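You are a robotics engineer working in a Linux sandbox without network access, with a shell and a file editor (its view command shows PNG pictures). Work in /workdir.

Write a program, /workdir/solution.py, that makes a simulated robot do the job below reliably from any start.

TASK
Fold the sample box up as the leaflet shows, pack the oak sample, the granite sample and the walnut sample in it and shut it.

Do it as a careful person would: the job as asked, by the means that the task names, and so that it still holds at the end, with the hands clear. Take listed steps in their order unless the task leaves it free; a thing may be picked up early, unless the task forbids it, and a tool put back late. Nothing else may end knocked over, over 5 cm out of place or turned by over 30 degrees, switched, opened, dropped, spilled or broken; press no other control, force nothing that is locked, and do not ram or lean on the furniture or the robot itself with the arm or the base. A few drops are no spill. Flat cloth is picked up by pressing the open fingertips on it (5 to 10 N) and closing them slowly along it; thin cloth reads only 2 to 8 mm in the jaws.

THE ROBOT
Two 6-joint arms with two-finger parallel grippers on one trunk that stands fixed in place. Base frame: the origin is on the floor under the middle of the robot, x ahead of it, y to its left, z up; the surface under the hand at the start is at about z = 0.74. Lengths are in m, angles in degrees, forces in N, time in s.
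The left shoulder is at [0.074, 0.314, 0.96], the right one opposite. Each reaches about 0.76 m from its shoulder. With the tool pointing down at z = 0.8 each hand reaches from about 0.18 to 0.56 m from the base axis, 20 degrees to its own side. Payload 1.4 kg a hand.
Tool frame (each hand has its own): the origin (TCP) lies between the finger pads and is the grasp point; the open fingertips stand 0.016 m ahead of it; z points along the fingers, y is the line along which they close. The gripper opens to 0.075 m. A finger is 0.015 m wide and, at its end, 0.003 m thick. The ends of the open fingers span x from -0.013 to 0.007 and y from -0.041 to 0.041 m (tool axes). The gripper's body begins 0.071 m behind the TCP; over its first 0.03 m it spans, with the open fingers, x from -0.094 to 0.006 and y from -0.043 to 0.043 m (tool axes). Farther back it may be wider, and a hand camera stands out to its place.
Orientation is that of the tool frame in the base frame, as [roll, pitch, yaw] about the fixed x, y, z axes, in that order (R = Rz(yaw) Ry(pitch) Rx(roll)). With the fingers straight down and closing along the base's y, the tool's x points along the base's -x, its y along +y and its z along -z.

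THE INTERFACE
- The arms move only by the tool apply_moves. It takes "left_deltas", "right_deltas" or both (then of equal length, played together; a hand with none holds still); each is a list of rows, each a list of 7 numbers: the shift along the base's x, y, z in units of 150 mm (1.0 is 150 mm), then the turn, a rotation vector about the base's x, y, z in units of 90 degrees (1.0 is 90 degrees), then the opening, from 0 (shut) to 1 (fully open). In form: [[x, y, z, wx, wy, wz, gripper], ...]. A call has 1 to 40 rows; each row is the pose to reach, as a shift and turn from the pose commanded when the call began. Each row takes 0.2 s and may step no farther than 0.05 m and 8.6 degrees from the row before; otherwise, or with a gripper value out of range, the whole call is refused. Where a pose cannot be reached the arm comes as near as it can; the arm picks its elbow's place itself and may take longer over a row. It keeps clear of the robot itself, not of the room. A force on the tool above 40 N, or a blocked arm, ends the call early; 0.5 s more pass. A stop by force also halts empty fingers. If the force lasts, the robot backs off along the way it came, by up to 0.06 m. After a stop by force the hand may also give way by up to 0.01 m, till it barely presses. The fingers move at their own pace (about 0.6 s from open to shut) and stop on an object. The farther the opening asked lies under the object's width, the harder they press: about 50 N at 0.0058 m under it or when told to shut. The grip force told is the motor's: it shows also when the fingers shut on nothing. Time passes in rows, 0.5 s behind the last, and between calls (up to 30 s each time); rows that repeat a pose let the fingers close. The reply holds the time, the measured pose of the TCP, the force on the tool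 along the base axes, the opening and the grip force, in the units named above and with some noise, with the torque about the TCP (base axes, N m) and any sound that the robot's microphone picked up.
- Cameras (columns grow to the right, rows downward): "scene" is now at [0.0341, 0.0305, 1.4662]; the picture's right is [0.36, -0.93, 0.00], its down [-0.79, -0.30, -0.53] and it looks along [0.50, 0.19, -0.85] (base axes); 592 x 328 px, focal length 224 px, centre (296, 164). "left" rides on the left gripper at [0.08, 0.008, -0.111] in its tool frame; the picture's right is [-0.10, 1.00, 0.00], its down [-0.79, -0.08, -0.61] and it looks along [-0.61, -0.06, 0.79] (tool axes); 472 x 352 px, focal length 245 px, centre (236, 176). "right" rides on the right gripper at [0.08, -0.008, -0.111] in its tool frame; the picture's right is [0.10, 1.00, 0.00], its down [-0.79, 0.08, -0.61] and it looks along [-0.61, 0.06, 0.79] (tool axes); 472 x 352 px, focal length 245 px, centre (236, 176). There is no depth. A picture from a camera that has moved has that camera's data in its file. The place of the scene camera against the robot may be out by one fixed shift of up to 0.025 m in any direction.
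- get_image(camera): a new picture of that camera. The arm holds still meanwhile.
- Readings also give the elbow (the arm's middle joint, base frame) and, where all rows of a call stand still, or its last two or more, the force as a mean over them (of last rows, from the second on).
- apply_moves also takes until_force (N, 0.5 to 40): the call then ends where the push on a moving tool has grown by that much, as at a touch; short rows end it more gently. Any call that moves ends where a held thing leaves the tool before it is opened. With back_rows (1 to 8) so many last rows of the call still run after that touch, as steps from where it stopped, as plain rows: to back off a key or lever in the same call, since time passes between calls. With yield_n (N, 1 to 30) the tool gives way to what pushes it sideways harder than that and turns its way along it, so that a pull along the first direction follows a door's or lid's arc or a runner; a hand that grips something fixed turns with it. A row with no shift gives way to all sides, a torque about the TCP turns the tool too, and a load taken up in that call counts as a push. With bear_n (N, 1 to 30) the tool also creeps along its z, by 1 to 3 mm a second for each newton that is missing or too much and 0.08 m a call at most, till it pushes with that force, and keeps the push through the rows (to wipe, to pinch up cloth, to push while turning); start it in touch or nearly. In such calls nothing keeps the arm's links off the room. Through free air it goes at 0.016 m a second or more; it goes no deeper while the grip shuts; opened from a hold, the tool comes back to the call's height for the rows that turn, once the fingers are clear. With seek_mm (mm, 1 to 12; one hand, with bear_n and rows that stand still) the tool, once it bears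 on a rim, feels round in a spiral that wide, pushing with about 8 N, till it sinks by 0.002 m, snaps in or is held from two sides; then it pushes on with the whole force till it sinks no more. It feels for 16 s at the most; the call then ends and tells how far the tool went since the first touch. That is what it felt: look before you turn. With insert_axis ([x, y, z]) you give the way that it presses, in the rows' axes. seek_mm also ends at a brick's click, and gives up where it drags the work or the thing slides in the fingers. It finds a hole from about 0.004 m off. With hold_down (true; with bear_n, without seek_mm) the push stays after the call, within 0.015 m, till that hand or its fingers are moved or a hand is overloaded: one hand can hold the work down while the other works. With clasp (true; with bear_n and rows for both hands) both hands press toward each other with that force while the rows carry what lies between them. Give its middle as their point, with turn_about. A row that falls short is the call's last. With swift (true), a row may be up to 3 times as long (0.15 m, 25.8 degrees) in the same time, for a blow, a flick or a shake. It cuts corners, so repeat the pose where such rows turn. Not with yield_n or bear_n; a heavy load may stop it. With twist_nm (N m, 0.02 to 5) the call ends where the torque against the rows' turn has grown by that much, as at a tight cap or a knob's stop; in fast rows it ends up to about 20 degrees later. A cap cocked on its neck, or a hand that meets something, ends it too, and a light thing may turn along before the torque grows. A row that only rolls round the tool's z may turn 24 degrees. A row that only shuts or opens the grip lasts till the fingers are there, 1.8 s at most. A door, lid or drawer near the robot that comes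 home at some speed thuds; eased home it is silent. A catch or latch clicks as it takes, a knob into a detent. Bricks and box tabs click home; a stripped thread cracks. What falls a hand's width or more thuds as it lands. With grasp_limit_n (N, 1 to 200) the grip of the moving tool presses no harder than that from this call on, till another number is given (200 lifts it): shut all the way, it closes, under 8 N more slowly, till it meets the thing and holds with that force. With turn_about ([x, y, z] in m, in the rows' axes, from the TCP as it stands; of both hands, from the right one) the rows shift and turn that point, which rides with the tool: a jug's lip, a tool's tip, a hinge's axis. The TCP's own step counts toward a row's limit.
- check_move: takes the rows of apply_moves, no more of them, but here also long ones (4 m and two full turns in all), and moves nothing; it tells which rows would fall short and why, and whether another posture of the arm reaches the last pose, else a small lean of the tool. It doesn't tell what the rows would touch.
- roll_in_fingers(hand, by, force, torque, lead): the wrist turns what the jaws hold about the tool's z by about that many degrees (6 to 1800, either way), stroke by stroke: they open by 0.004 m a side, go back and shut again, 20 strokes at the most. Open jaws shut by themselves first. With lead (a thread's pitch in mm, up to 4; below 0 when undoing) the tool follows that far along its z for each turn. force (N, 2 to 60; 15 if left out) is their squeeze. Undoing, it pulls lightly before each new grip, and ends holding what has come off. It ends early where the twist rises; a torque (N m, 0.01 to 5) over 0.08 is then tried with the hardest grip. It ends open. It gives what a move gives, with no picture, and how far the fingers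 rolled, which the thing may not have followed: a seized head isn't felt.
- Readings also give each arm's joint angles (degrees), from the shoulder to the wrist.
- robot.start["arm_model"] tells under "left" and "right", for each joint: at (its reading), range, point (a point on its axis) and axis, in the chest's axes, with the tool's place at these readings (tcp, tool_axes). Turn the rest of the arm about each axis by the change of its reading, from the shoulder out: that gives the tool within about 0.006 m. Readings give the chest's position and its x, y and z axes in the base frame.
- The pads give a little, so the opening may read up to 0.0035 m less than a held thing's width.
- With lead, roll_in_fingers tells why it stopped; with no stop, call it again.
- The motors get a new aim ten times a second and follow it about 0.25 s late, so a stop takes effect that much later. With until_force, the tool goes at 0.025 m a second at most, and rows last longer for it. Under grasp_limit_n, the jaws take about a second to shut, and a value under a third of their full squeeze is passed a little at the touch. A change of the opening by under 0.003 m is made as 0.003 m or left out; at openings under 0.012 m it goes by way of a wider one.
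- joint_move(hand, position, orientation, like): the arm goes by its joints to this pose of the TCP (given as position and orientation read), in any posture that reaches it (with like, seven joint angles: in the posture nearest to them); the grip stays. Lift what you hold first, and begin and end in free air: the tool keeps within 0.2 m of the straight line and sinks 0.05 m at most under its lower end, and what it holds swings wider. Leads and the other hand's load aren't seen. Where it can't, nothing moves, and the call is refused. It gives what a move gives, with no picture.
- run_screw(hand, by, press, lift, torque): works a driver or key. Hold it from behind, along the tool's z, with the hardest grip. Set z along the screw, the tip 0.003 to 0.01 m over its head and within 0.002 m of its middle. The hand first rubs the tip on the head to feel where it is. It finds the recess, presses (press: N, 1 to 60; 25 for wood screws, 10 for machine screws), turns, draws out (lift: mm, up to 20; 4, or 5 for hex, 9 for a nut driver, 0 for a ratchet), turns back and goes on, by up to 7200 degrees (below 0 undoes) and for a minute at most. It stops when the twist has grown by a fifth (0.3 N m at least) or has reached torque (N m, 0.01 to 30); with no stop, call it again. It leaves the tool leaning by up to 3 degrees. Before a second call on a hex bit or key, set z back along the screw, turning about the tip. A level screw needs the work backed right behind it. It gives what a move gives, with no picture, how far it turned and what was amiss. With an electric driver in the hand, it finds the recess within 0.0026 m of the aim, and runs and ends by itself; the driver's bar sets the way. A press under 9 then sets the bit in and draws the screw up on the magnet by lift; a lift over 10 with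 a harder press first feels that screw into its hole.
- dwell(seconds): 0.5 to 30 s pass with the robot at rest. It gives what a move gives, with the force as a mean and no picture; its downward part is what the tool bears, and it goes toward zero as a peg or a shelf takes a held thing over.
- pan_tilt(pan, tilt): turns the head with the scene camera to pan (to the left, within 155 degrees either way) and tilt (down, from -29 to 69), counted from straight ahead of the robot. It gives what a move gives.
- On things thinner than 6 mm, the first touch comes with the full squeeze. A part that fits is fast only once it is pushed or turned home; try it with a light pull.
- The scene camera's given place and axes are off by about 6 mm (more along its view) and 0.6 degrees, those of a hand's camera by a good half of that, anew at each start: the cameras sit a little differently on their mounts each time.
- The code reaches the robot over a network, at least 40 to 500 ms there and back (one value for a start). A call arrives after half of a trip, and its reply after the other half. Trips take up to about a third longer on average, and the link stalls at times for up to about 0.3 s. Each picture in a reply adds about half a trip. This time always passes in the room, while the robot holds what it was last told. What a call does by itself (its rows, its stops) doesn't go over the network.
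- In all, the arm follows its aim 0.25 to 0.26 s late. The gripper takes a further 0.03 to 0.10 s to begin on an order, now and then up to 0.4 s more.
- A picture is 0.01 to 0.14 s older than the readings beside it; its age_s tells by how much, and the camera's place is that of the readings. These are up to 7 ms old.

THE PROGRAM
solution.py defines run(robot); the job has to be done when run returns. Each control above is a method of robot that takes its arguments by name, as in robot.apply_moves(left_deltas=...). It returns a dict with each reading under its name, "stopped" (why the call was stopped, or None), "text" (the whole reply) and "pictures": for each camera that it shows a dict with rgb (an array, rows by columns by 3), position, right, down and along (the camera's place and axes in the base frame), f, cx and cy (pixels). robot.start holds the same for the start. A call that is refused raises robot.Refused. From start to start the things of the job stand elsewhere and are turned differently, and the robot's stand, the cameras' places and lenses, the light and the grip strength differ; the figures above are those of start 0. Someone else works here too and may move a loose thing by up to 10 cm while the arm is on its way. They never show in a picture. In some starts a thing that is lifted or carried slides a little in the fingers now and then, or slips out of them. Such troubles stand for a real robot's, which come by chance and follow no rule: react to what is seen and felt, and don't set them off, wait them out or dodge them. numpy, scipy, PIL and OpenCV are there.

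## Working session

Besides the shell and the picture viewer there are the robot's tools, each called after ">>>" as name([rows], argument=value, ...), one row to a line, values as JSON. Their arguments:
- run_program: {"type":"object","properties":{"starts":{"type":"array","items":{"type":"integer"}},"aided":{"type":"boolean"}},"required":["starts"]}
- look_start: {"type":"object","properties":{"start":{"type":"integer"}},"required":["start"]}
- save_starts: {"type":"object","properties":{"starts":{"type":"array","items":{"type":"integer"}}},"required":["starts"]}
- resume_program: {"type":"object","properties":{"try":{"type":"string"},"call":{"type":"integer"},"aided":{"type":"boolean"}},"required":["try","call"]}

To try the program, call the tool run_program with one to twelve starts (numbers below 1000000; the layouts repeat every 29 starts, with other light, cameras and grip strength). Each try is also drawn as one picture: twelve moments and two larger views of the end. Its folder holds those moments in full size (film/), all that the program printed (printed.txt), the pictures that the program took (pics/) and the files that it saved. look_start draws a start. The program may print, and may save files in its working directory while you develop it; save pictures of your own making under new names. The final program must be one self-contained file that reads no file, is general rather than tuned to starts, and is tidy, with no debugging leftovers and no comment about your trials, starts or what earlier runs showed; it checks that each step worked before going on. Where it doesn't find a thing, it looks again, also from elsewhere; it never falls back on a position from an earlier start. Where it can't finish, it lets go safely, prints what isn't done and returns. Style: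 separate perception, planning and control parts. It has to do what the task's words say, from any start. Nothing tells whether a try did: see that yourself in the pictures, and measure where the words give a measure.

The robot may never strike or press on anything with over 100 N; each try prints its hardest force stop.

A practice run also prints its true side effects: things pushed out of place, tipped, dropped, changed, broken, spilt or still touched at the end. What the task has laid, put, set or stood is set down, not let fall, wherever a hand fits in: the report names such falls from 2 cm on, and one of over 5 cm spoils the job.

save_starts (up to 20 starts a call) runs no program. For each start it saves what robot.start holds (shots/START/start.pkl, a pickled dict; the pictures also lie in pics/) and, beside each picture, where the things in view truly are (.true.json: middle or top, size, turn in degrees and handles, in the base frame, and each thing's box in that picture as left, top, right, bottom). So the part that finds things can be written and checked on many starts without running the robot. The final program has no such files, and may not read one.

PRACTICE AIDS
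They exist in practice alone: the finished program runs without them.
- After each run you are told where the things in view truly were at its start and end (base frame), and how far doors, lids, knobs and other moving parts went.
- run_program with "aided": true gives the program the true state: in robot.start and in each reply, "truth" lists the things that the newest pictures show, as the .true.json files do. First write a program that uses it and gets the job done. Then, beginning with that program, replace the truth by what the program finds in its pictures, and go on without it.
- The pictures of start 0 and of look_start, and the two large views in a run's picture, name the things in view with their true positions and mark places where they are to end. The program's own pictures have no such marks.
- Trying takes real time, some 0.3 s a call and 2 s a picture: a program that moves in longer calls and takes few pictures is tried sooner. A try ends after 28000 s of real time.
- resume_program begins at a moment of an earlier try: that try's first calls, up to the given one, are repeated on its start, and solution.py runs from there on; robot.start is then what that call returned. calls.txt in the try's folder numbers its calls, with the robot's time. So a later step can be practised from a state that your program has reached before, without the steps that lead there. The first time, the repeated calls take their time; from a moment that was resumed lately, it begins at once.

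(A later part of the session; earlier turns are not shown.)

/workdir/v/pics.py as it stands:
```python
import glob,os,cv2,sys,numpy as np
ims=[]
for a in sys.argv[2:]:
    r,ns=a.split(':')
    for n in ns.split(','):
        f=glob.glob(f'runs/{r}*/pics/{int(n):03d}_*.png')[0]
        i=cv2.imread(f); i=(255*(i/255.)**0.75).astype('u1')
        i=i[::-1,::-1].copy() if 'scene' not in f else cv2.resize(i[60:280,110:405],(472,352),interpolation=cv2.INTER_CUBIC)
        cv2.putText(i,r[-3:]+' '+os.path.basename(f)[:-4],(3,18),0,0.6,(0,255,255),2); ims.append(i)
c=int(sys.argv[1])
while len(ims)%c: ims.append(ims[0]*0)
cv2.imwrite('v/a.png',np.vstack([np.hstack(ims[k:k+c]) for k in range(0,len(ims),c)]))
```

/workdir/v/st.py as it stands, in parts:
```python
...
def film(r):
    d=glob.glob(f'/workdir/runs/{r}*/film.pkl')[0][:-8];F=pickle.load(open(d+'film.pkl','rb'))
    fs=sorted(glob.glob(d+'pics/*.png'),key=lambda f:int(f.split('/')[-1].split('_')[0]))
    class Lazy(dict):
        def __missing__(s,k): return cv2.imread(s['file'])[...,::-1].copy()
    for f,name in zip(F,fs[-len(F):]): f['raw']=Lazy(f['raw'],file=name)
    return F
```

View /workdir/v/a.png

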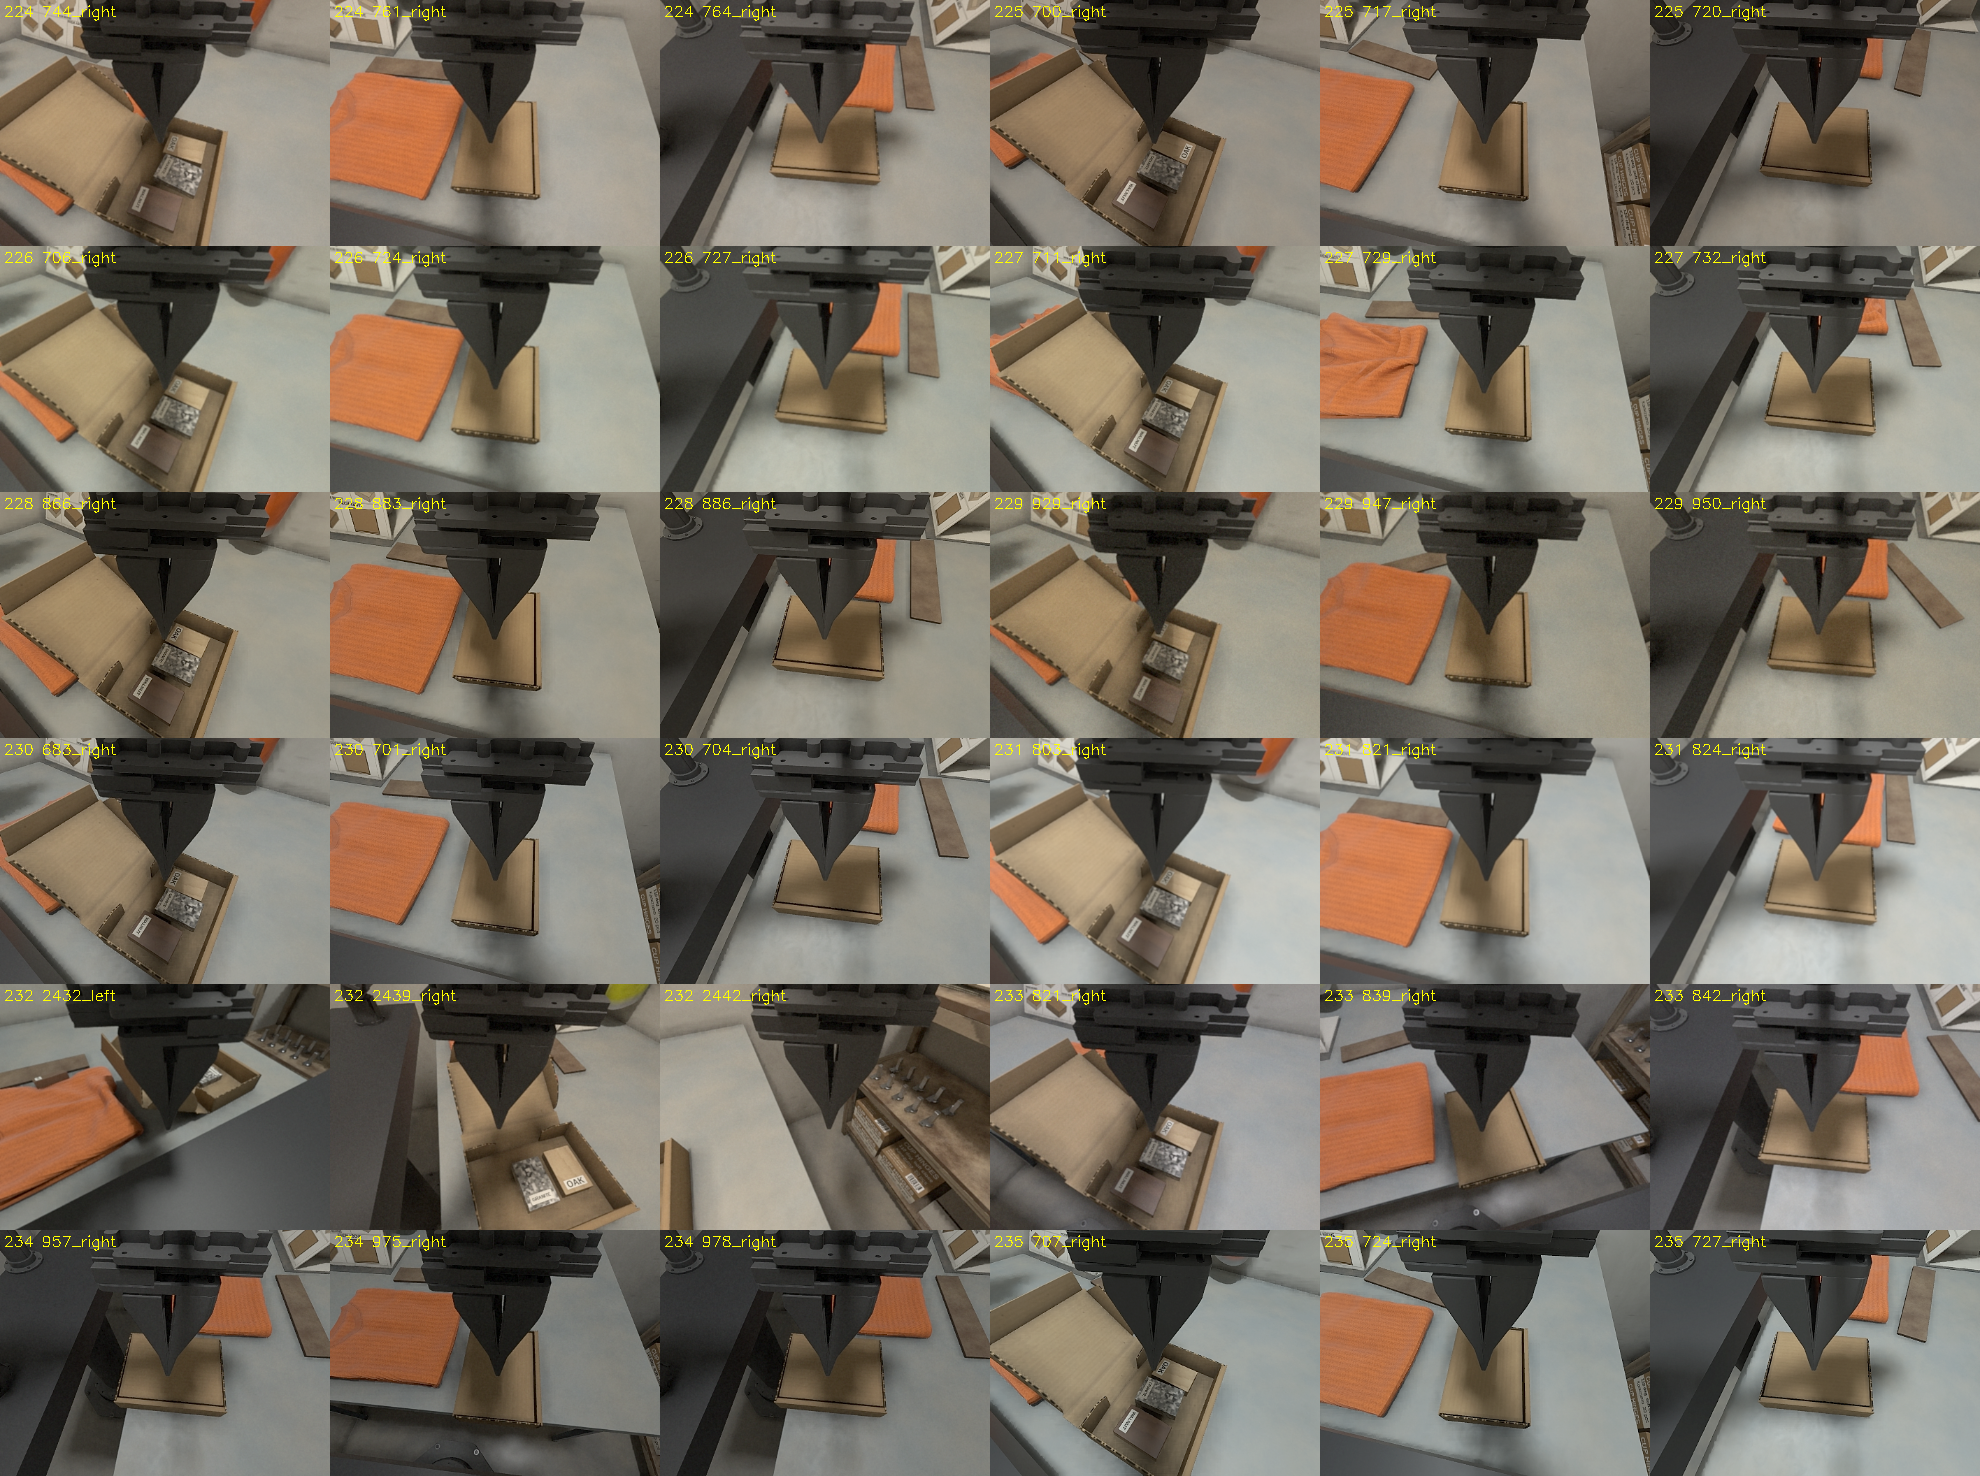

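>>> run_program(starts=[236,237,238,239,240,241,242])

```text
start 236: the program ran to its end; ended at 1475 s after 763 calls; force stops 4, the hardest at 40 N; side effects: none; picture: runs/113_start236/film.png
truly, at the start (base frame, m): sample box middle [0.455, -0.202, 0.741], turned -80.0 degrees; oak sample middle [0.58, 0.24, 0.758], turned -178.0 degrees; sample box inside top [0.456, -0.201, 0.743], turned -80.0 degrees; granite sample middle [0.583, 0.134, 0.758], turned -178.0 degrees; walnut sample middle [0.587, 0.028, 0.758], turned -178.0 degrees; sample box front wall middle [0.355, -0.219, 0.741], turned to -0.0 degrees (shut 90.0, open 0.0); sample box wall top middle [0.327, -0.223, 0.741], turned to -0.0 degrees (shut 90.0, open 0.0); sample box inner wall middle [0.301, -0.228, 0.741], turned to -0.0 degrees (shut 90.0, open 0.0); sample box left front ear middle [0.332, -0.095, 0.741], turned to -0.0 degrees (shut 90.0, open 0.0); sample box right front ear middle [0.375, -0.343, 0.741], turned to -0.0 degrees (shut 90.0, open 0.0); sample box left side middle [0.433, -0.077, 0.741], turned to 0.0 degrees (shut 90.0, open 0.0); sample box right side middle [0.476, -0.326, 0.741], turned to 0.0 degrees (shut 90.0, open 0.0); sample box back wall middle [0.555, -0.184, 0.741], turned to -0.0 degrees (shut 90.0, open 0.0); sample box left back ear middle [0.533, -0.06, 0.741], turned to 0.0 degrees (shut 90.0, open 0.0); sample box right back ear middle [0.575, -0.309, 0.741], turned to 0.0 degrees (shut 90.0, open 0.0); sample box lid middle [0.649, -0.168, 0.741], turned to 0.0 degrees (shut 90.0, open 0.0)
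truly, at the end (base frame, m): sample box middle [0.358, -0.162, 0.741], turned -1.0 degrees; oak sample middle [0.426, -0.156, 0.752], turned 179.0 degrees; granite sample middle [0.366, -0.164, 0.752], turned -177.0 degrees; walnut sample middle [0.302, -0.157, 0.752], turned -179.0 degrees; orange work t-shirt middle [0.387, 0.173, 0.751], its own corners (two of the hem, then the upper outer ends) [[0.342, 0.33, 0.749], [0.434, 0.33, 0.75], [0.487, 0.228, 0.75], [0.286, 0.228, 0.75]], the middle of its top edge [0.387, 0.356, 0.742], 28% lying open; sample box wall top middle [0.357, -0.236, 0.791], turned to 88.9 degrees (shut 90.0, open 0.0); sample box front wall middle [0.357, -0.239, 0.766], turned to 89.4 degrees (shut 90.0, open 0.0); sample box inner wall middle [0.357, -0.232, 0.767], turned to 90.3 degrees (shut 90.0, open 0.0); sample box lid flap middle [0.357, -0.227, 0.767], turned to 85.7 degrees (shut 90.0, open 0.0); sample box right front ear middle [0.429, -0.237, 0.766], turned to 89.6 degrees (shut 90.0, open 0.0); sample box left side middle [0.256, -0.161, 0.766], turned to 89.7 degrees (shut 90.0, open 0.0); sample box lid middle [0.358, -0.155, 0.789], turned to 94.0 degrees (shut 90.0, open 0.0); sample box left lid wing middle [0.261, -0.156, 0.77], turned to 90.3 degrees (shut 90.0, open 0.0); sample box right lid wing middle [0.455, -0.159, 0.77], turned to 90.9 degrees (shut 90.0, open 0.0); sample box right side middle [0.459, -0.164, 0.766], turned to 89.7 degrees (shut 90.0, open 0.0); sample board middle [0.594, 0.141, 0.744], turned -179.0 degrees
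truly, parts that move: sample box front wall turns from 90 (shut) to 0 (open) degrees: -0 at the start, -0.5 to 90.9 on the way, 89.4 at the end; sample box wall top turns from 90 (shut) to 0 (open) degrees: -0 at the start, -0.4 to 97.9 on the way, 88.9 at the end; sample box inner wall turns from 90 (shut) to 0 (open) degrees: -0 at the start, -0.5 to 109.4 on the way, 90.3 at the end; sample box left front ear turns from 90 (shut) to 0 (open) degrees: -0 at the start, -5.2 to 160.5 on the way, 89.6 at the end; sample box right front ear turns from 90 (shut) to 0 (open) degrees: -0 at the start, -8.1 to 162.9 on the way, 89.6 at the end; sample box left side turns from 90 (shut) to 0 (open) degrees: 0 at the start, 0 to 90.3 on the way, 89.7 at the end; sample box right side turns from 90 (shut) to 0 (open) degrees: 0 at the start, 0 to 93.6 on the way, 89.7 at the end; sample box back wall turns from 90 (shut) to 0 (open) degrees: -0 at the start, -0.4 to 90.6 on the way, 87.5 at the end

start 237: the program ran to its end; ended at 1757 s after 846 calls; force stops 0; side effects: none; picture: runs/113_start237/film.png
truly, at the start (base frame, m): sample box middle [0.338, -0.361, 0.741], turned -80.0 degrees; oak sample middle [0.529, 0.084, 0.758], turned 179.0 degrees; sample box inside top [0.34, -0.361, 0.743], turned -80.0 degrees; granite sample middle [0.528, -0.022, 0.758], turned 179.0 degrees; walnut sample middle [0.527, -0.128, 0.758], turned 179.0 degrees; sample box back wall middle [0.438, -0.344, 0.741], turned to -0.0 degrees (shut 90.0, open 0.0); sample box left side middle [0.317, -0.237, 0.741], turned to 0.0 degrees (shut 90.0, open 0.0); sample box front wall middle [0.239, -0.379, 0.741], turned to -0.0 degrees (shut 90.0, open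 0.0); sample box wall top middle [0.211, -0.383, 0.741], turned to -0.0 degrees (shut 90.0, open 0.0); sample box left back ear middle [0.416, -0.22, 0.741], turned to 0.0 degrees (shut 90.0, open 0.0); sample box left front ear middle [0.216, -0.255, 0.741], turned to -0.0 degrees (shut 90.0, open 0.0); sample box right side middle [0.36, -0.486, 0.741], turned to 0.0 degrees (shut 90.0, open 0.0); sample box inner wall middle [0.184, -0.388, 0.741], turned to -0.0 degrees (shut 90.0, open 0.0); sample box right back ear middle [0.459, -0.468, 0.741], turned to 0.0 degrees (shut 90.0, open 0.0); sample box right front ear middle [0.259, -0.503, 0.741], turned to -0.0 degrees (shut 90.0, open 0.0); sample box lid middle [0.533, -0.328, 0.741], turned to 0.0 degrees (shut 90.0, open 0.0)
truly, at the end (base frame, m): sample box inside top [0.345, -0.252, 0.743], turned 6.0 degrees; sample box wall top middle [0.353, -0.327, 0.791], turned to 88.9 degrees (shut 90.0, open 0.0); sample box front wall middle [0.353, -0.33, 0.766], turned to 89.4 degrees (shut 90.0, open 0.0); sample box inner wall middle [0.352, -0.323, 0.767], turned to 90.2 degrees (shut 90.0, open 0.0); sample box lid flap middle [0.352, -0.318, 0.766], turned to 85.4 degrees (shut 90.0, open 0.0); sample box left side middle [0.244, -0.263, 0.766], turned to 89.7 degrees (shut 90.0, open 0.0); sample box left lid wing middle [0.249, -0.258, 0.769], turned to 90.3 degrees (shut 90.0, open 0.0); sample box lid middle [0.345, -0.246, 0.788], turned to 94.2 degrees (shut 90.0, open 0.0); sample box right side middle [0.447, -0.243, 0.766], turned to 89.7 degrees (shut 90.0, open 0.0); orange work t-shirt middle [0.337, 0.023, 0.751], its own corners (two of the hem, then the upper outer ends) [[0.292,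 0.18, 0.749], [0.383, 0.18, 0.75], [0.437, 0.078, 0.75], [0.236, 0.078, 0.75]], the middle of its top edge [0.337, 0.206, 0.742], 28% lying open; sample box back wall middle [0.338, -0.176, 0.766], turned to 87.5 degrees (shut 90.0, open 0.0)
truly, parts that move: sample box back wall turns from 90 (shut) to 0 (open) degrees: -0 at the start, -0.1 to 90.5 on the way, 87.5 at the end; sample box left side turns from 90 (shut) to 0 (open) degrees: 0 at the start, 0 to 96.3 on the way, 89.7 at the end; sample box front wall turns from 90 (shut) to 0 (open) degrees: -0 at the start, -0 to 94.9 on the way, 89.4 at the end; sample box wall top turns from 90 (shut) to 0 (open) degrees: -0 at the start, -0 to 98 on the way, 88.9 at the end; sample box left back ear turns from 90 (shut) to 0 (open) degrees: 0 at the start, -9.1 to 161.1 on the way, 89.4 at the end; sample box left front ear turns from 90 (shut) to 0 (open) degrees: -0 at the start, -8.9 to 160.4 on the way, 89.6 at the end; sample box right side turns from 90 (shut) to 0 (open) degrees: 0 at the start, 0 to 91.6 on the way, 89.7 at the end; sample box inner wall turns from 90 (shut) to 0 (open) degrees: -0 at the start, -0 to 109.1 on the way, 90.2 at the end

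start 238: the program ran to its end; ended at 1395 s after 652 calls; force stops 0; side effects: none; picture: runs/113_start238/film.png
truly, at the start (base frame, m): sample box middle [0.398, -0.187, 0.741], turned -115.0 degrees; oak sample middle [0.568, 0.272, 0.758], turned -180.0 degrees; sample box inside top [0.4, -0.187, 0.743], turned -115.0 degrees; granite sample middle [0.569, 0.166, 0.758], turned -180.0 degrees; walnut sample middle [0.57, 0.06, 0.758], turned -180.0 degrees; sample box front wall middle [0.306, -0.145, 0.741], turned to -0.0 degrees (shut 90.0, open 0.0); sample box wall top middle [0.281, -0.133, 0.741], turned to -0.0 degrees (shut 90.0, open 0.0); sample box inner wall middle [0.256, -0.122, 0.741], turned to -0.0 degrees (shut 90.0, open 0.0); sample box right front ear middle [0.253, -0.259, 0.741], turned to -0.0 degrees (shut 90.0, open 0.0); sample box right side middle [0.346, -0.301, 0.741], turned to 0.0 degrees (shut 90.0, open 0.0); sample box left front ear middle [0.358, -0.03, 0.741], turned to -0.0 degrees (shut 90.0, open 0.0); sample box left side middle [0.451, -0.072, 0.741], turned to 0.0 degrees (shut 90.0, open 0.0); sample box back wall middle [0.49, -0.229, 0.741], turned to -0.0 degrees (shut 90.0, open 0.0); sample box right back ear middle [0.438, -0.343, 0.741], turned to 0.0 degrees (shut 90.0, open 0.0); sample box left back ear middle [0.542, -0.114, 0.741], turned to 0.0 degrees (shut 90.0, open 0.0); orange work t-shirt middle [0.387, 0.173, 0.751], its own corners (two of the hem, then the upper outer ends) [[0.342, 0.33, 0.749], [0.434, 0.33, 0.75], [0.487, 0.228, 0.75], [0.286, 0.228, 0.75]], the middle of its top edge [0.387, 0.356, 0.742], 28% lying open
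truly, at the end (base frame, m): sample box middle [0.359, -0.171, 0.741], turned 2.0 degrees; oak sample middle [0.421, -0.165, 0.752], turned -176.0 degrees; sample box inside top [0.359, -0.169, 0.743], turned 2.0 degrees; granite sample middle [0.364, -0.169, 0.752], turned -180.0 degrees; walnut sample middle [0.301, -0.174, 0.752], turned -178.0 degrees; orange work t-shirt middle [0.387, 0.173, 0.751], its own corners (two of the hem, then the upper outer ends) [[0.342, 0.33, 0.749], [0.434, 0.33, 0.75], [0.487, 0.228, 0.75], [0.286, 0.228, 0.75]], the middle of its top edge [0.387, 0.356, 0.742], 28% lying open; sample box wall top middle [0.362, -0.245, 0.791], turned to 89.3 degrees (shut 90.0, open 0.0); sample box front wall middle [0.362, -0.248, 0.766], turned to 89.4 degrees (shut 90.0, open 0.0); sample box inner wall middle [0.361, -0.241, 0.767], turned to 89.9 degrees (shut 90.0, open 0.0); sample box lid flap middle [0.361, -0.236, 0.766], turned to 85.6 degrees (shut 90.0, open 0.0); sample box left side middle [0.257, -0.175, 0.766], turned to 89.7 degrees (shut 90.0, open 0.0); sample box left lid wing middle [0.262, -0.17, 0.77], turned to 90.3 degrees (shut 90.0, open 0.0); sample box lid middle [0.359, -0.164, 0.788], turned to 94.1 degrees (shut 90.0, open 0.0); sample board middle [0.569, 0.166, 0.744], turned -180.0 degrees; sample box right side middle [0.46, -0.168, 0.766], turned to 91.3 degrees (shut 90.0, open 0.0); sample box left back ear middle [0.282, -0.1, 0.766], turned to 89.4 degrees (shut 90.0, open 0.0)
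truly, parts that move: sample box front wall turns from 90 (shut) to 0 (open) degrees: -0 at the start, -0 to 90.9 on the way, 89.4 at the end; sample box wall top turns from 90 (shut) to 0 (open) degrees: -0 at the start, -0.6 to 98.2 on the way, 89.3 at the end; sample box inner wall turns from 90 (shut) to 0 (open) degrees: -0 at the start, -0.7 to 108.9 on the way, 89.9 at the end; sample box right front ear turns from 90 (shut) to 0 (open) degrees: -0 at the start, -9.5 to 163.6 on the way, 89.6 at the end; sample box right side turns from 90 (shut) to 0 (open) degrees: 0 at the start, 0 to 92.4 on the way, 91.3 at the end; sample box left front ear turns from 90 (shut) to 0 (open) degrees: -0 at the start, -12.9 to 159.9 on the way, 89.6 at the end; sample box left side turns from 90 (shut) to 0 (open) degrees: 0 at the start, 0 to 91.7 on the way, 89.7 at the end; sample box back wall turns from 90 (shut) to 0 (open) degrees: -0 at the start, -0.4 to 90.5 on the way, 87.5 at the end

start 239: the program ran to its end; ended at 429 s after 232 calls; force stops 0; side effects: none; picture: runs/113_start239/film.png
truly, at the start (base frame, m): sample box middle [0.418, -0.229, 0.742], turned -114.0 degrees; oak sample middle [0.651, 0.146, 0.758], turned -179.0 degrees; sample box inside top [0.419, -0.23, 0.744], turned -114.0 degrees; granite sample middle [0.654, 0.04, 0.758], turned -179.0 degrees; walnut sample middle [0.656, -0.066, 0.758], turned -179.0 degrees; sample box front wall middle [0.325, -0.189, 0.742], turned to -0.1 degrees (shut 90.0, open 0.0); sample box right side middle [0.367, -0.345, 0.742], turned to 0.0 degrees (shut 90.0, open 0.0); sample box wall top middle [0.3, -0.177, 0.742], turned to -0.0 degrees (shut 90.0, open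 0.0); sample box right front ear middle [0.273, -0.304, 0.742], turned to -0.0 degrees (shut 90.0, open 0.0); sample box inner wall middle [0.275, -0.166, 0.742], turned to -0.0 degrees (shut 90.0, open 0.0); sample box back wall middle [0.511, -0.27, 0.742], turned to 0.0 degrees (shut 90.0, open 0.0); sample box right back ear middle [0.459, -0.385, 0.742], turned to 0.1 degrees (shut 90.0, open 0.0); sample box left side middle [0.469, -0.114, 0.743], turned to 0.0 degrees (shut 90.0, open 0.0); sample box left front ear middle [0.375, -0.073, 0.744], turned to 1.0 degrees (shut 90.0, open 0.0); sample box left back ear middle [0.561, -0.155, 0.743], turned to -0.0 degrees (shut 90.0, open 0.0); sample box lid middle [0.598, -0.309, 0.742], turned to 0.0 degrees (shut 90.0, open 0.0)
truly, at the end (base frame, m): sample box middle [0.435, -0.226, 0.744], turned -113.0 degrees; oak sample middle [0.651, 0.146, 0.758], turned -179.0 degrees; sample box inside top [0.437, -0.226, 0.746], turned -113.0 degrees; granite sample middle [0.654, 0.04, 0.758], turned -179.0 degrees; walnut sample middle [0.656, -0.066, 0.758], turned -179.0 degrees; sample box right front ear middle [0.297, -0.289, 0.765], turned to -1.3 degrees (shut 90.0, open 0.0); sample box right side middle [0.392, -0.328, 0.765], turned to 68.5 degrees (shut 90.0, open 0.0); sample box right back ear middle [0.485, -0.368, 0.764], turned to -1.3 degrees (shut 90.0, open 0.0); sample box front wall middle [0.342, -0.186, 0.745], turned to 0.4 degrees (shut 90.0, open 0.0); sample box wall top middle [0.316, -0.176, 0.745], turned to 0.9 degrees (shut 90.0, open 0.0); sample box inner wall middle [0.291, -0.165, 0.747], turned to 1.1 degrees (shut 90.0, open 0.0); orange work t-shirt middle [0.435, 0.038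, 0.755], its own corners (two of the hem, then the upper outer ends) [[0.37, 0.196, 0.751], [0.468, 0.207, 0.749], [0.529, 0.11, 0.75], [0.332, 0.063, 0.75]], the middle of its top edge [0.389, 0.177, 0.747], 23% lying open; sample box right lid wing middle [0.575, -0.41, 0.742], turned to 1.0 degrees (shut 90.0, open 0.0); sample box back wall middle [0.528, -0.265, 0.744], turned to 0.2 degrees (shut 90.0, open 0.0)
truly, parts that move: sample box front wall turns from 90 (shut) to 0 (open) degrees: -0.1 at the start, -4.8 to 1.1 on the way, 0.4 at the end; sample box right side turns from 90 (shut) to 0 (open) degrees: 0 at the start, 0 to 68.5 on the way, 68.5 at the end; sample box wall top turns from 90 (shut) to 0 (open) degrees: -0 at the start, -0 to 2.6 on the way, 0.9 at the end; sample box right front ear turns from 90 (shut) to 0 (open) degrees: -0 at the start, -1.3 to 1.1 on the way, -1.3 at the end; sample box inner wall turns from 90 (shut) to 0 (open) degrees: -0 at the start, -0 to 2.3 on the way, 1.1 at the end; sample box back wall turns from 90 (shut) to 0 (open) degrees: 0 at the start, -2.1 to 0.7 on the way, 0.2 at the end; sample box right back ear turns from 90 (shut) to 0 (open) degrees: 0.1 at the start, -1.3 to 0.1 on the way, -1.3 at the end; sample box left side turns from 90 (shut) to 0 (open) degrees: 0 at the start, -6.6 to 7.1 on the way, 2.1 at the end
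Trying again, because the blank is caught in the shirt.
Trying again, because the blank is caught in the shirt.
Stopped because the blank is caught in the shirt. Not done: folding up the far side, folding up the near side, folding in the front ears, rolling over the front wall, locking the front wall, folding in the back ears, folding up the back wall, folding the wings and the tuck flap, setting the box out for packing, packing the oak sample, packing the granite sample, packing the walnut sample, shutting the lid.

start 240: the program ran to its end; ended at 1324 s after 653 calls; force stops 0; side effects: none; picture: runs/113_start240/film.png
truly, at the start (base frame, m): sample box middle [0.413, -0.183, 0.741], turned -108.0 degrees; oak sample middle [0.532, 0.275, 0.758], turned -177.0 degrees; sample box inside top [0.414, -0.184, 0.743], turned -108.0 degrees; granite sample middle [0.538, 0.169, 0.758], turned -177.0 degrees; walnut sample middle [0.544, 0.064, 0.758], turned -177.0 degrees; sample box wall top middle [0.29, -0.143, 0.741], turned to -0.0 degrees (shut 90.0, open 0.0); sample box front wall middle [0.316, -0.152, 0.741], turned to -0.0 degrees (shut 90.0, open 0.0); sample box left front ear middle [0.354, -0.032, 0.741], turned to -0.0 degrees (shut 90.0, open 0.0); sample box inner wall middle [0.264, -0.135, 0.741], turned to -0.0 degrees (shut 90.0, open 0.0); sample box left side middle [0.452, -0.063, 0.741], turned to 0.0 degrees (shut 90.0, open 0.0); orange work t-shirt middle [0.337, 0.173, 0.751], its own corners (two of the hem, then the upper outer ends) [[0.292, 0.33, 0.749], [0.384, 0.33, 0.75], [0.437, 0.228, 0.75], [0.236, 0.228, 0.75]], the middle of its top edge [0.337, 0.356, 0.742], 28% lying open; sample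 box right front ear middle [0.276, -0.271, 0.741], turned to -0.0 degrees (shut 90.0, open 0.0); sample box right side middle [0.374, -0.303, 0.741], turned to 0.0 degrees (shut 90.0, open 0.0); sample box back wall middle [0.509, -0.215, 0.741], turned to -0.0 degrees (shut 90.0, open 0.0); sample box left back ear middle [0.548, -0.095, 0.741], turned to 0.0 degrees (shut 90.0, open 0.0); sample box right back ear middle [0.469, -0.334, 0.741], turned to 0.0 degrees (shut 90.0, open 0.0)
truly, at the end (base frame, m): sample box middle [0.324, -0.156, 0.741], turned 7.0 degrees; oak sample middle [0.269, -0.158, 0.752], turned -175.0 degrees; sample box inside top [0.324, -0.154, 0.743], turned 7.0 degrees; granite sample middle [0.331, -0.156, 0.752], turned -174.0 degrees; walnut sample middle [0.387, -0.151, 0.752], turned -176.0 degrees; orange work t-shirt middle [0.337, 0.173, 0.751], its own corners (two of the hem, then the upper outer ends) [[0.292, 0.33, 0.749], [0.384, 0.33, 0.75], [0.437, 0.228, 0.75], [0.236, 0.228, 0.75]], the middle of its top edge [0.337, 0.356, 0.742], 28% lying open; sample box wall top middle [0.333, -0.229, 0.791], turned to 89.1 degrees (shut 90.0, open 0.0); sample box front wall middle [0.333, -0.232, 0.766], turned to 89.4 degrees (shut 90.0, open 0.0); sample box inner wall middle [0.332, -0.225, 0.767], turned to 90.0 degrees (shut 90.0, open 0.0); sample box lid flap middle [0.332, -0.22, 0.764], turned to 84.6 degrees (shut 90.0, open 0.0); sample box left side middle [0.223, -0.168, 0.766], turned to 89.7 degrees (shut 90.0, open 0.0); sample box left lid wing middle [0.227, -0.162, 0.768], turned to 90.1 degrees (shut 90.0, open 0.0); sample box lid middle [0.323, -0.149, 0.787], turned to 95.0 degrees (shut 90.0, open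 0.0); sample board middle [0.538, 0.169, 0.744], turned -177.0 degrees; sample box right side middle [0.425, -0.144, 0.766], turned to 90.6 degrees (shut 90.0, open 0.0); sample box left back ear middle [0.242, -0.091, 0.766], turned to 89.5 degrees (shut 90.0, open 0.0)
truly, parts that move: sample box wall top turns from 90 (shut) to 0 (open) degrees: -0 at the start, -0.9 to 98.4 on the way, 89.1 at the end; sample box front wall turns from 90 (shut) to 0 (open) degrees: -0 at the start, -0 to 91.6 on the way, 89.4 at the end; sample box left front ear turns from 90 (shut) to 0 (open) degrees: -0 at the start, -9.8 to 159.9 on the way, 89.6 at the end; sample box inner wall turns from 90 (shut) to 0 (open) degrees: -0 at the start, -1.1 to 109.4 on the way, 90 at the end; sample box left side turns from 90 (shut) to 0 (open) degrees: 0 at the start, 0 to 96.1 on the way, 89.7 at the end; sample box right front ear turns from 90 (shut) to 0 (open) degrees: -0 at the start, -10.9 to 165.2 on the way, 89.6 at the end; sample box right side turns from 90 (shut) to 0 (open) degrees: 0 at the start, 0 to 91.6 on the way, 90.6 at the end; sample box back wall turns from 90 (shut) to 0 (open) degrees: -0 at the start, -0.3 to 90.5 on the way, 87.6 at the end

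start 241: the program ran to its end; ended at 801 s after 464 calls; force stops 0; side effects: none; picture: runs/113_start241/film.png
truly, at the start (base frame, m): sample box middle [0.32, -0.207, 0.741], turned -97.0 degrees; oak sample middle [0.612, 0.017, 0.758], turned 18.0 degrees; sample box inside top [0.321, -0.207, 0.743], turned -97.0 degrees; granite sample middle [0.579, 0.117, 0.758], turned 18.0 degrees; walnut sample middle [0.546, 0.218, 0.758], turned 18.0 degrees; sample box left side middle [0.335, -0.082, 0.741], turned to 0.0 degrees (shut 90.0, open 0.0); sample box front wall middle [0.219, -0.195, 0.741], turned to -0.0 degrees (shut 90.0, open 0.0); sample box left front ear middle [0.233, -0.07, 0.741], turned to -0.0 degrees (shut 90.0, open 0.0); sample box wall top middle [0.191, -0.191, 0.741], turned to -0.0 degrees (shut 90.0, open 0.0); sample box back wall middle [0.42, -0.219, 0.741], turned to -0.0 degrees (shut 90.0, open 0.0); sample box inner wall middle [0.164, -0.188, 0.741], turned to -0.0 degrees (shut 90.0, open 0.0); sample box left back ear middle [0.435, -0.094, 0.741], turned to 0.0 degrees (shut 90.0, open 0.0); sample box right side middle [0.305, -0.332, 0.741], turned to 0.0 degrees (shut 90.0, open 0.0); sample box right front ear middle [0.203, -0.32, 0.741], turned to -0.0 degrees (shut 90.0, open 0.0); sample box right back ear middle [0.405, -0.344, 0.741], turned to 0.0 degrees (shut 90.0, open 0.0); sample box lid middle [0.515, -0.231, 0.741], turned to 0.0 degrees (shut 90.0, open 0.0)
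truly, at the end (base frame, m): sample box middle [0.499, -0.483, 0.096], turned -10.0 degrees; oak sample middle [0.612, 0.017, 0.758], turned 18.0 degrees; granite sample middle [0.579, 0.117, 0.758], turned 18.0 degrees; walnut sample middle [0.546, 0.218, 0.758], turned 18.0 degrees; orange work t-shirt middle [0.337, 0.173, 0.751], its own corners (two of the hem, then the upper outer ends) [[0.292, 0.33, 0.749], [0.384, 0.33, 0.75], [0.437, 0.228, 0.75], [0.236, 0.228, 0.75]], the middle of its top edge [0.337, 0.356, 0.742], 28% lying open; sample board middle [0.579, 0.117, 0.744], turned 18.0 degrees
truly, parts that move: sample box left side turns from 90 (shut) to 0 (open) degrees: 0 at the start, 0 to 92.8 on the way, 84.4 at the end; sample box front wall turns from 90 (shut) to 0 (open) degrees: -0 at the start, -0.1 to 94.7 on the way, 90.6 at the end; sample box left front ear turns from 90 (shut) to 0 (open) degrees: -0 at the start, -8.9 to 159.2 on the way, 90 at the end; sample box wall top turns from 90 (shut) to 0 (open) degrees: -0 at the start, -6.8 to 108.7 on the way, 57.3 at the end; sample box back wall turns from 90 (shut) to 0 (open) degrees: -0 at the start, -99.4 to 0.1 on the way, -49.2 at the end; sample box inner wall turns from 90 (shut) to 0 (open) degrees: -0 at the start, -0.7 to 134.9 on the way, 121.9 at the end; sample box left back ear turns from 90 (shut) to 0 (open) degrees: 0 at the start, -9 to 0.2 on the way, -8.9 at the end; sample box right side turns from 90 (shut) to 0 (open) degrees: 0 at the start, 0 to 92 on the way, 84.5 at the end
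Trying again, because the box is nowhere to be seen.
Stopped because the box is nowhere to be seen. Not done: rolling over the front wall, locking the front wall, folding in the back ears, folding up the back wall, folding the wings and the tuck flap, setting the box out for packing, packing the oak sample, packing the granite sample, packing the walnut sample, shutting the lid.

start 242: the program ran to its end; ended at 1246 s after 621 calls; force stops 0; side effects: none; picture: runs/113_start242/film.png
truly, at the start (base frame, m): sample box middle [0.401, -0.206, 0.741], turned -115.0 degrees; oak sample middle [0.593, 0.279, 0.758], turned 173.0 degrees; sample box inside top [0.402, -0.207, 0.743], turned -115.0 degrees; granite sample middle [0.581, 0.174, 0.758], turned 173.0 degrees; walnut sample middle [0.568, 0.069, 0.758], turned 173.0 degrees; sample box wall top middle [0.283, -0.152, 0.741], turned to -0.0 degrees (shut 90.0, open 0.0); sample box front wall middle [0.309, -0.164, 0.741], turned to -0.0 degrees (shut 90.0, open 0.0); sample box inner wall middle [0.258, -0.141, 0.741], turned to -0.0 degrees (shut 90.0, open 0.0); sample box left front ear middle [0.36, -0.049, 0.741], turned to -0.0 degrees (shut 90.0, open 0.0); sample box left side middle [0.453, -0.091, 0.741], turned to 0.0 degrees (shut 90.0, open 0.0); sample box right front ear middle [0.255, -0.278, 0.741], turned to -0.0 degrees (shut 90.0, open 0.0); sample box right side middle [0.348, -0.321, 0.741], turned to 0.0 degrees (shut 90.0, open 0.0); sample box back wall middle [0.493, -0.248, 0.741], turned to -0.0 degrees (shut 90.0, open 0.0); orange work t-shirt middle [0.337, 0.223, 0.751], its own corners (two of the hem, then the upper outer ends) [[0.292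, 0.38, 0.749], [0.384, 0.38, 0.75], [0.437, 0.278, 0.75], [0.236, 0.278, 0.75]], the middle of its top edge [0.337, 0.406, 0.742], 28% lying open; sample box left back ear middle [0.545, -0.133, 0.741], turned to 0.0 degrees (shut 90.0, open 0.0); sample box right back ear middle [0.44, -0.363, 0.741], turned to 0.0 degrees (shut 90.0, open 0.0)
truly, at the end (base frame, m): walnut sample middle [0.27, -0.166, 0.752], turned -173.0 degrees; orange work t-shirt middle [0.337, 0.223, 0.751], its own corners (two of the hem, then the upper outer ends) [[0.292, 0.38, 0.749], [0.384, 0.38, 0.75], [0.437, 0.278, 0.75], [0.236, 0.278, 0.75]], the middle of its top edge [0.337, 0.406, 0.742], 28% lying open; sample box wall top middle [0.333, -0.231, 0.791], turned to 89.1 degrees (shut 90.0, open 0.0); sample box front wall middle [0.334, -0.234, 0.766], turned to 89.4 degrees (shut 90.0, open 0.0); sample box inner wall middle [0.333, -0.227, 0.767], turned to 90.1 degrees (shut 90.0, open 0.0); sample box lid flap middle [0.332, -0.223, 0.764], turned to 84.9 degrees (shut 90.0, open 0.0); sample box left side middle [0.224, -0.169, 0.766], turned to 89.7 degrees (shut 90.0, open 0.0); sample box lid middle [0.325, -0.151, 0.787], turned to 94.8 degrees (shut 90.0, open 0.0); sample box right side middle [0.426, -0.147, 0.766], turned to 90.7 degrees (shut 90.0, open 0.0); sample board middle [0.582, 0.176, 0.744], turned 173.0 degrees; sample box back wall middle [0.317, -0.081, 0.766], turned to 87.6 degrees (shut 90.0, open 0.0)
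truly, parts that move: sample box wall top turns from 90 (shut) to 0 (open) degrees: -0 at the start, -0.3 to 97.9 on the way, 89.1 at the end; sample box front wall turns from 90 (shut) to 0 (open) degrees: -0 at the start, -0 to 90.6 on the way, 89.4 at the end; sample box inner wall turns from 90 (shut) to 0 (open) degrees: -0 at the start, -0.5 to 107.3 on the way, 90.1 at the end; sample box left front ear turns from 90 (shut) to 0 (open) degrees: -0 at the start, -11.5 to 158.5 on the way, 89.6 at the end; sample box left side turns from 90 (shut) to 0 (open) degrees: 0 at the start, 0 to 91.8 on the way, 89.7 at the end; sample box right front ear turns from 90 (shut) to 0 (open) degrees: -0 at the start, -12.8 to 163.9 on the way, 89.6 at the end; sample box right side turns from 90 (shut) to 0 (open) degrees: 0 at the start, 0 to 93.8 on the way, 90.7 at the end; sample box back wall turns from 90 (shut) to 0 (open) degrees: -0 at the start, -0.7 to 90.5 on the way, 87.6 at the end
```

```bash
cd /workdir && md5sum solution.py runs/113_start241/solution.py && ls runs/113_start241/pics | grep png | sort -n | awk -F_ '$1>250' | tr '\n' ' '; N=$(ls runs/113_start241/pics | grep png | sort -n | awk -F_ '$1>290 && $1<470{print $1}' | head -30 | tr '\n' ',' | sed 's/,$//'); python3 v/pics.py 6 113_start241:$N; ls -la --time-style=full-iso runs/113_start2*/printed.txt | awk '{print $7,$9}'
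```

```text
090c3e3a4b7ad2b825587258d6a81f6e  solution.py
090c3e3a4b7ad2b825587258d6a81f6e  runs/113_start241/solution.py
255_right.png 258_right.png 261_right.png 269_right.png 273_right.png 277_left.png 280_left.png 283_left.png 286_left.png 289_left.png 293_left.png 296_left.png 299_left.png 302_left.png 306_right.png 309_right.png 312_left.png 317_right.png 323_right.png 326_right.png 329_right.png 336_right.png 339_right.png 342_right.png 351_right.png 354_right.png 357_right.png 366_right.png 369_right.png 372_right.png 386_right.png 389_right.png 392_right.png 406_right.png 409_right.png 412_right.png 430_right.png 433_right.png 436_right.png 454_right.png 457_right.png 460_right.png 475_right.png 478_right.png 483_scene.png 485_scene.png 487_scene.png 489_scene.png 491_scene.png 498_right.png 501_right.png 504_scene.png 506_scene.png 508_scene.png 510_scene.png 512_scene.png 20:07:39.068499406 runs/113_start236/printed.txt
20:07:27.207563940 runs/113_start237/printed.txt
20:07:27.502517331 runs/113_start238/printed.txt
20:58:36.928628382 runs/113_start239/printed.txt
20:07:27.240498908 runs/113_start240/printed.txt
20:22:33.492537132 runs/113_start241/printed.txt
20:07:39.145013408 runs/113_start242/printed.txt
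```

View /workdir/v/a.png

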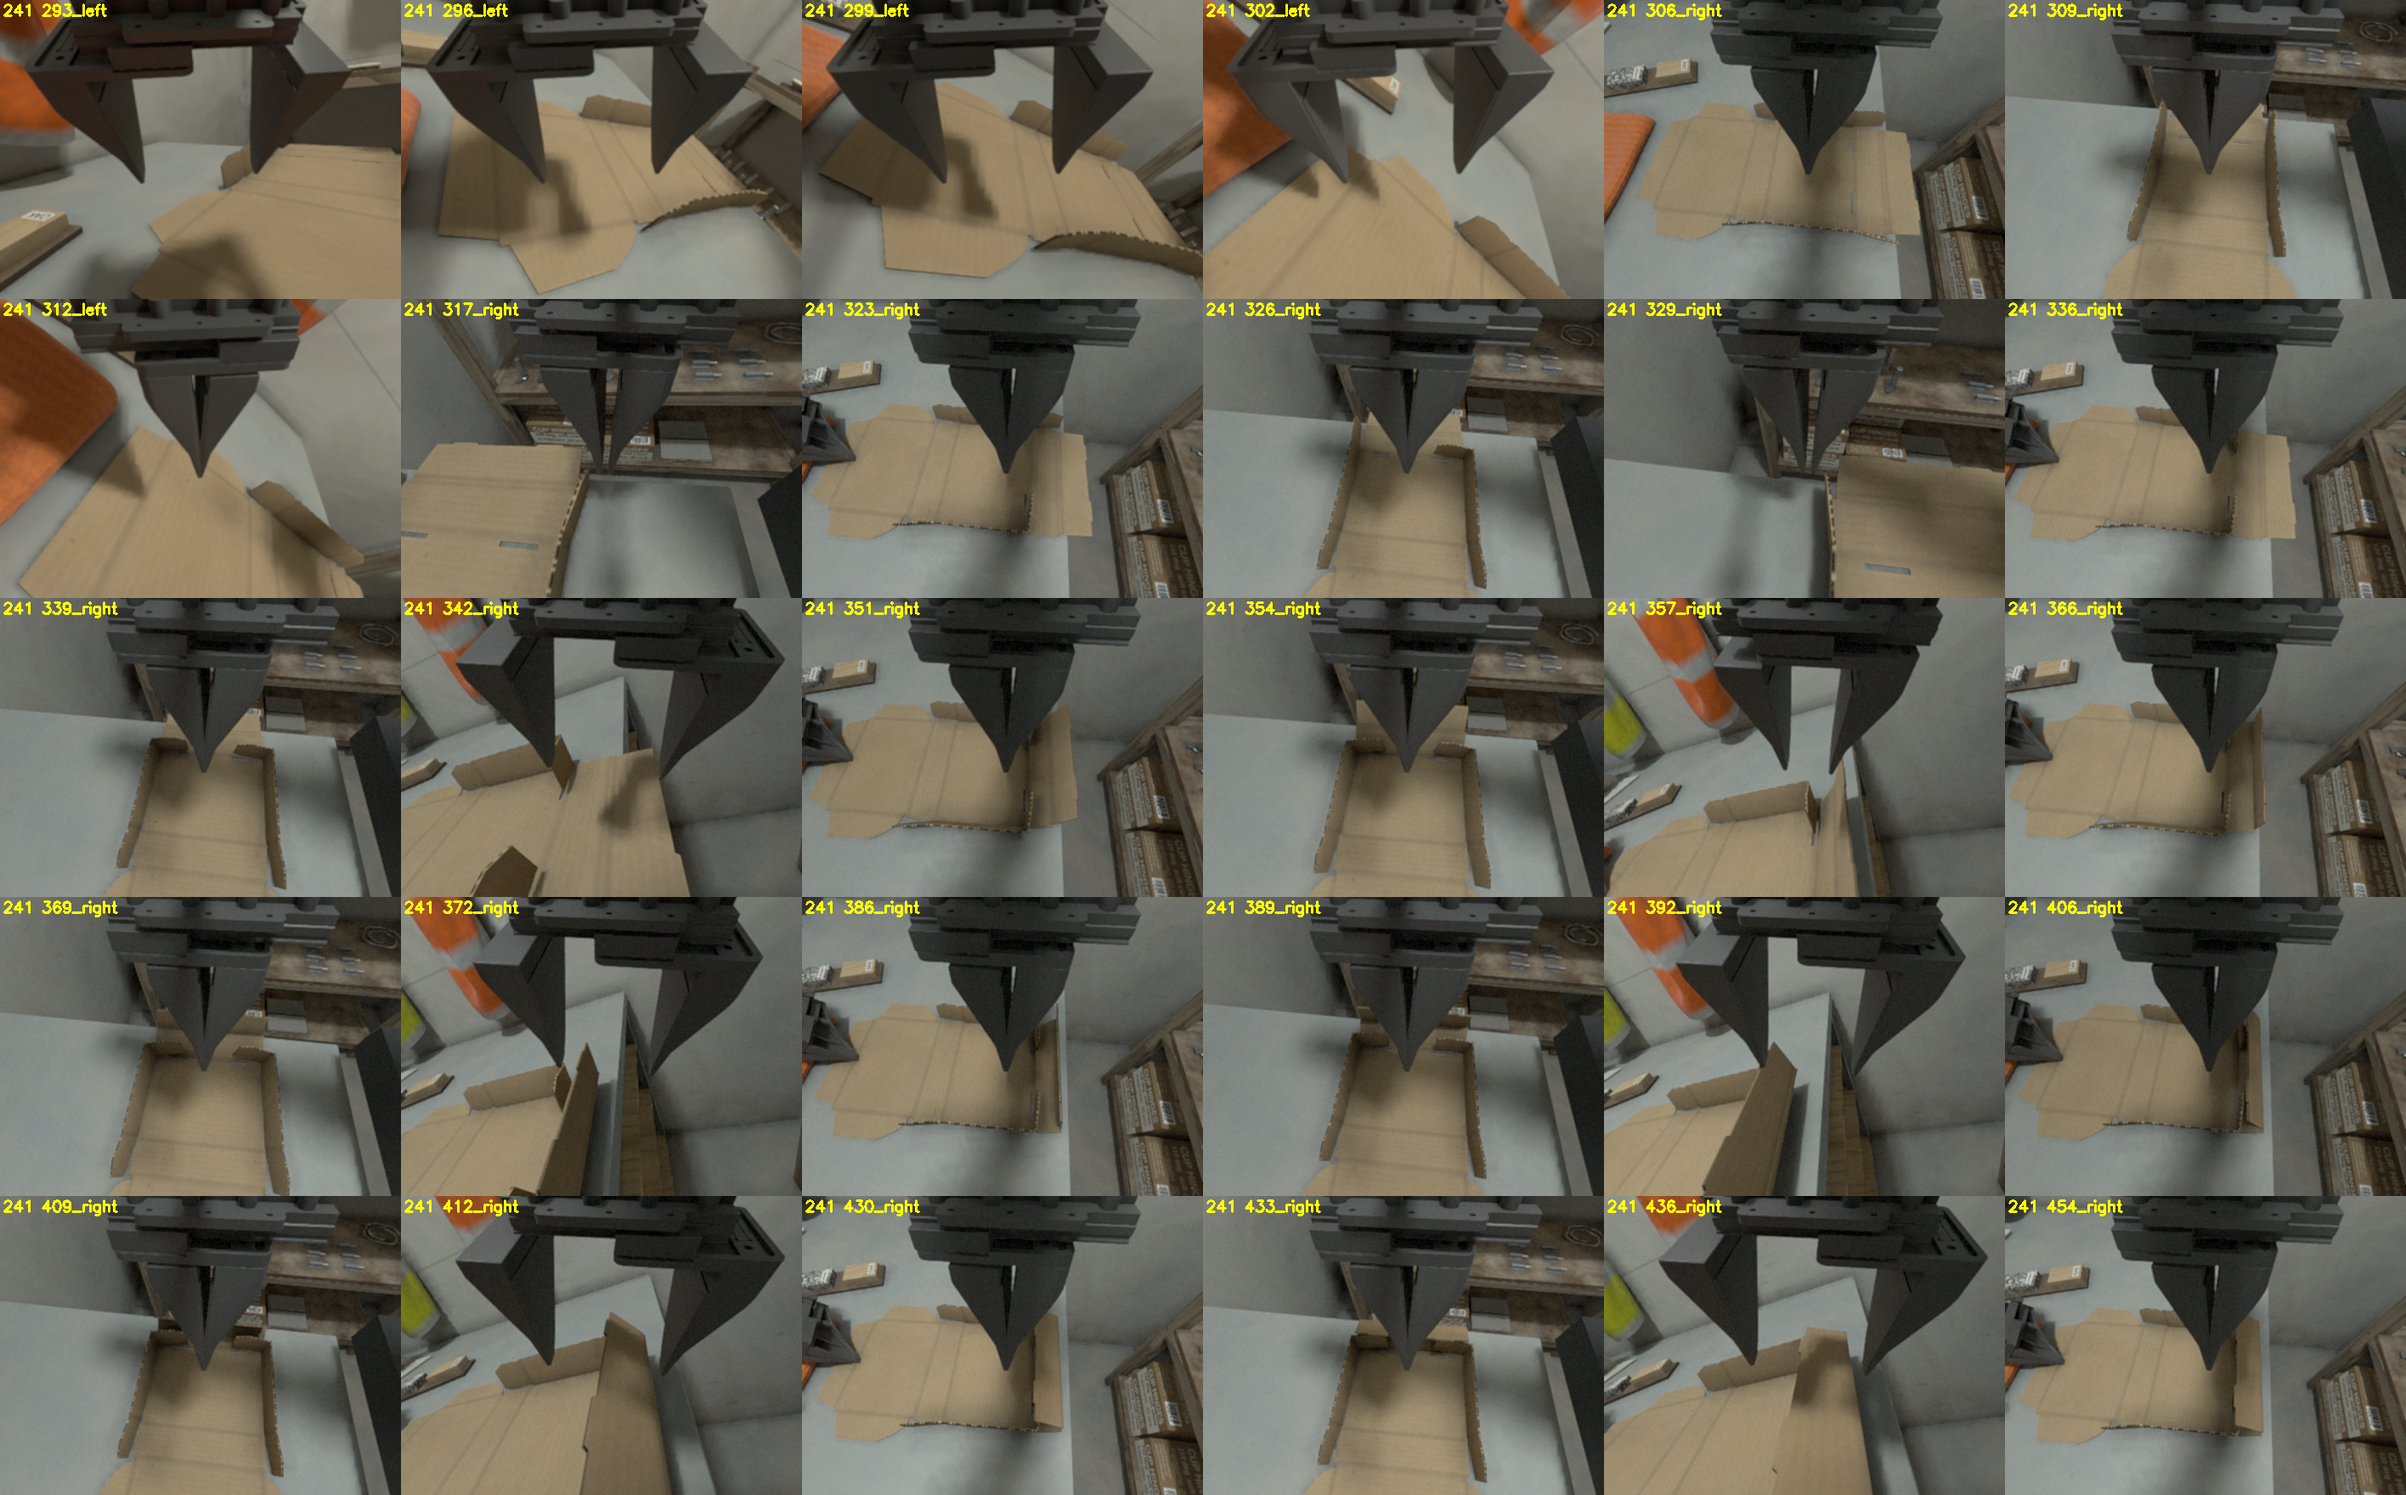

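```bash
cd /workdir && python3 v/pics.py 3 113_start241:454,457,460,475,478,483; python3 - <<'E'
import glob,os,time
for d in sorted(glob.glob('runs/113_*')+glob.glob('runs/110_*')):
    a=os.path.getmtime(d+'/solution.py'); b=os.path.getmtime(d+'/film.png'); p=min(os.path.getmtime(f) for f in glob.glob(d+'/pics/*'))
    print(d,int(d[-3:])%29,time.strftime('%H:%M',time.gmtime(p)),time.strftime('%H:%M',time.gmtime(b)),round((b-p)/60,1))
E
```

```text
runs/110_start212 9 00:00 00:00 0.0
runs/110_start213 10 00:00 00:00 0.0
runs/110_start214 11 00:00 00:00 0.0
runs/110_start215 12 00:00 00:00 0.0
runs/110_start216 13 00:00 00:00 0.0
runs/110_start217 14 00:00 00:00 0.0
runs/110_start218 15 00:00 00:00 0.0
runs/110_start219 16 00:00 00:00 0.0
runs/110_start220 17 00:00 00:00 0.0
runs/110_start221 18 00:00 00:00 0.0
runs/110_start222 19 00:00 00:00 0.0
runs/110_start223 20 00:00 00:00 0.0
runs/113_start236 4 00:00 00:00 0.0
runs/113_start237 5 00:00 00:00 0.0
runs/113_start238 6 00:00 00:00 0.0
runs/113_start239 7 00:00 00:00 0.0
runs/113_start240 8 00:00 00:00 0.0
runs/113_start241 9 00:00 00:00 0.0
runs/113_start242 10 00:00 00:00 0.0
```

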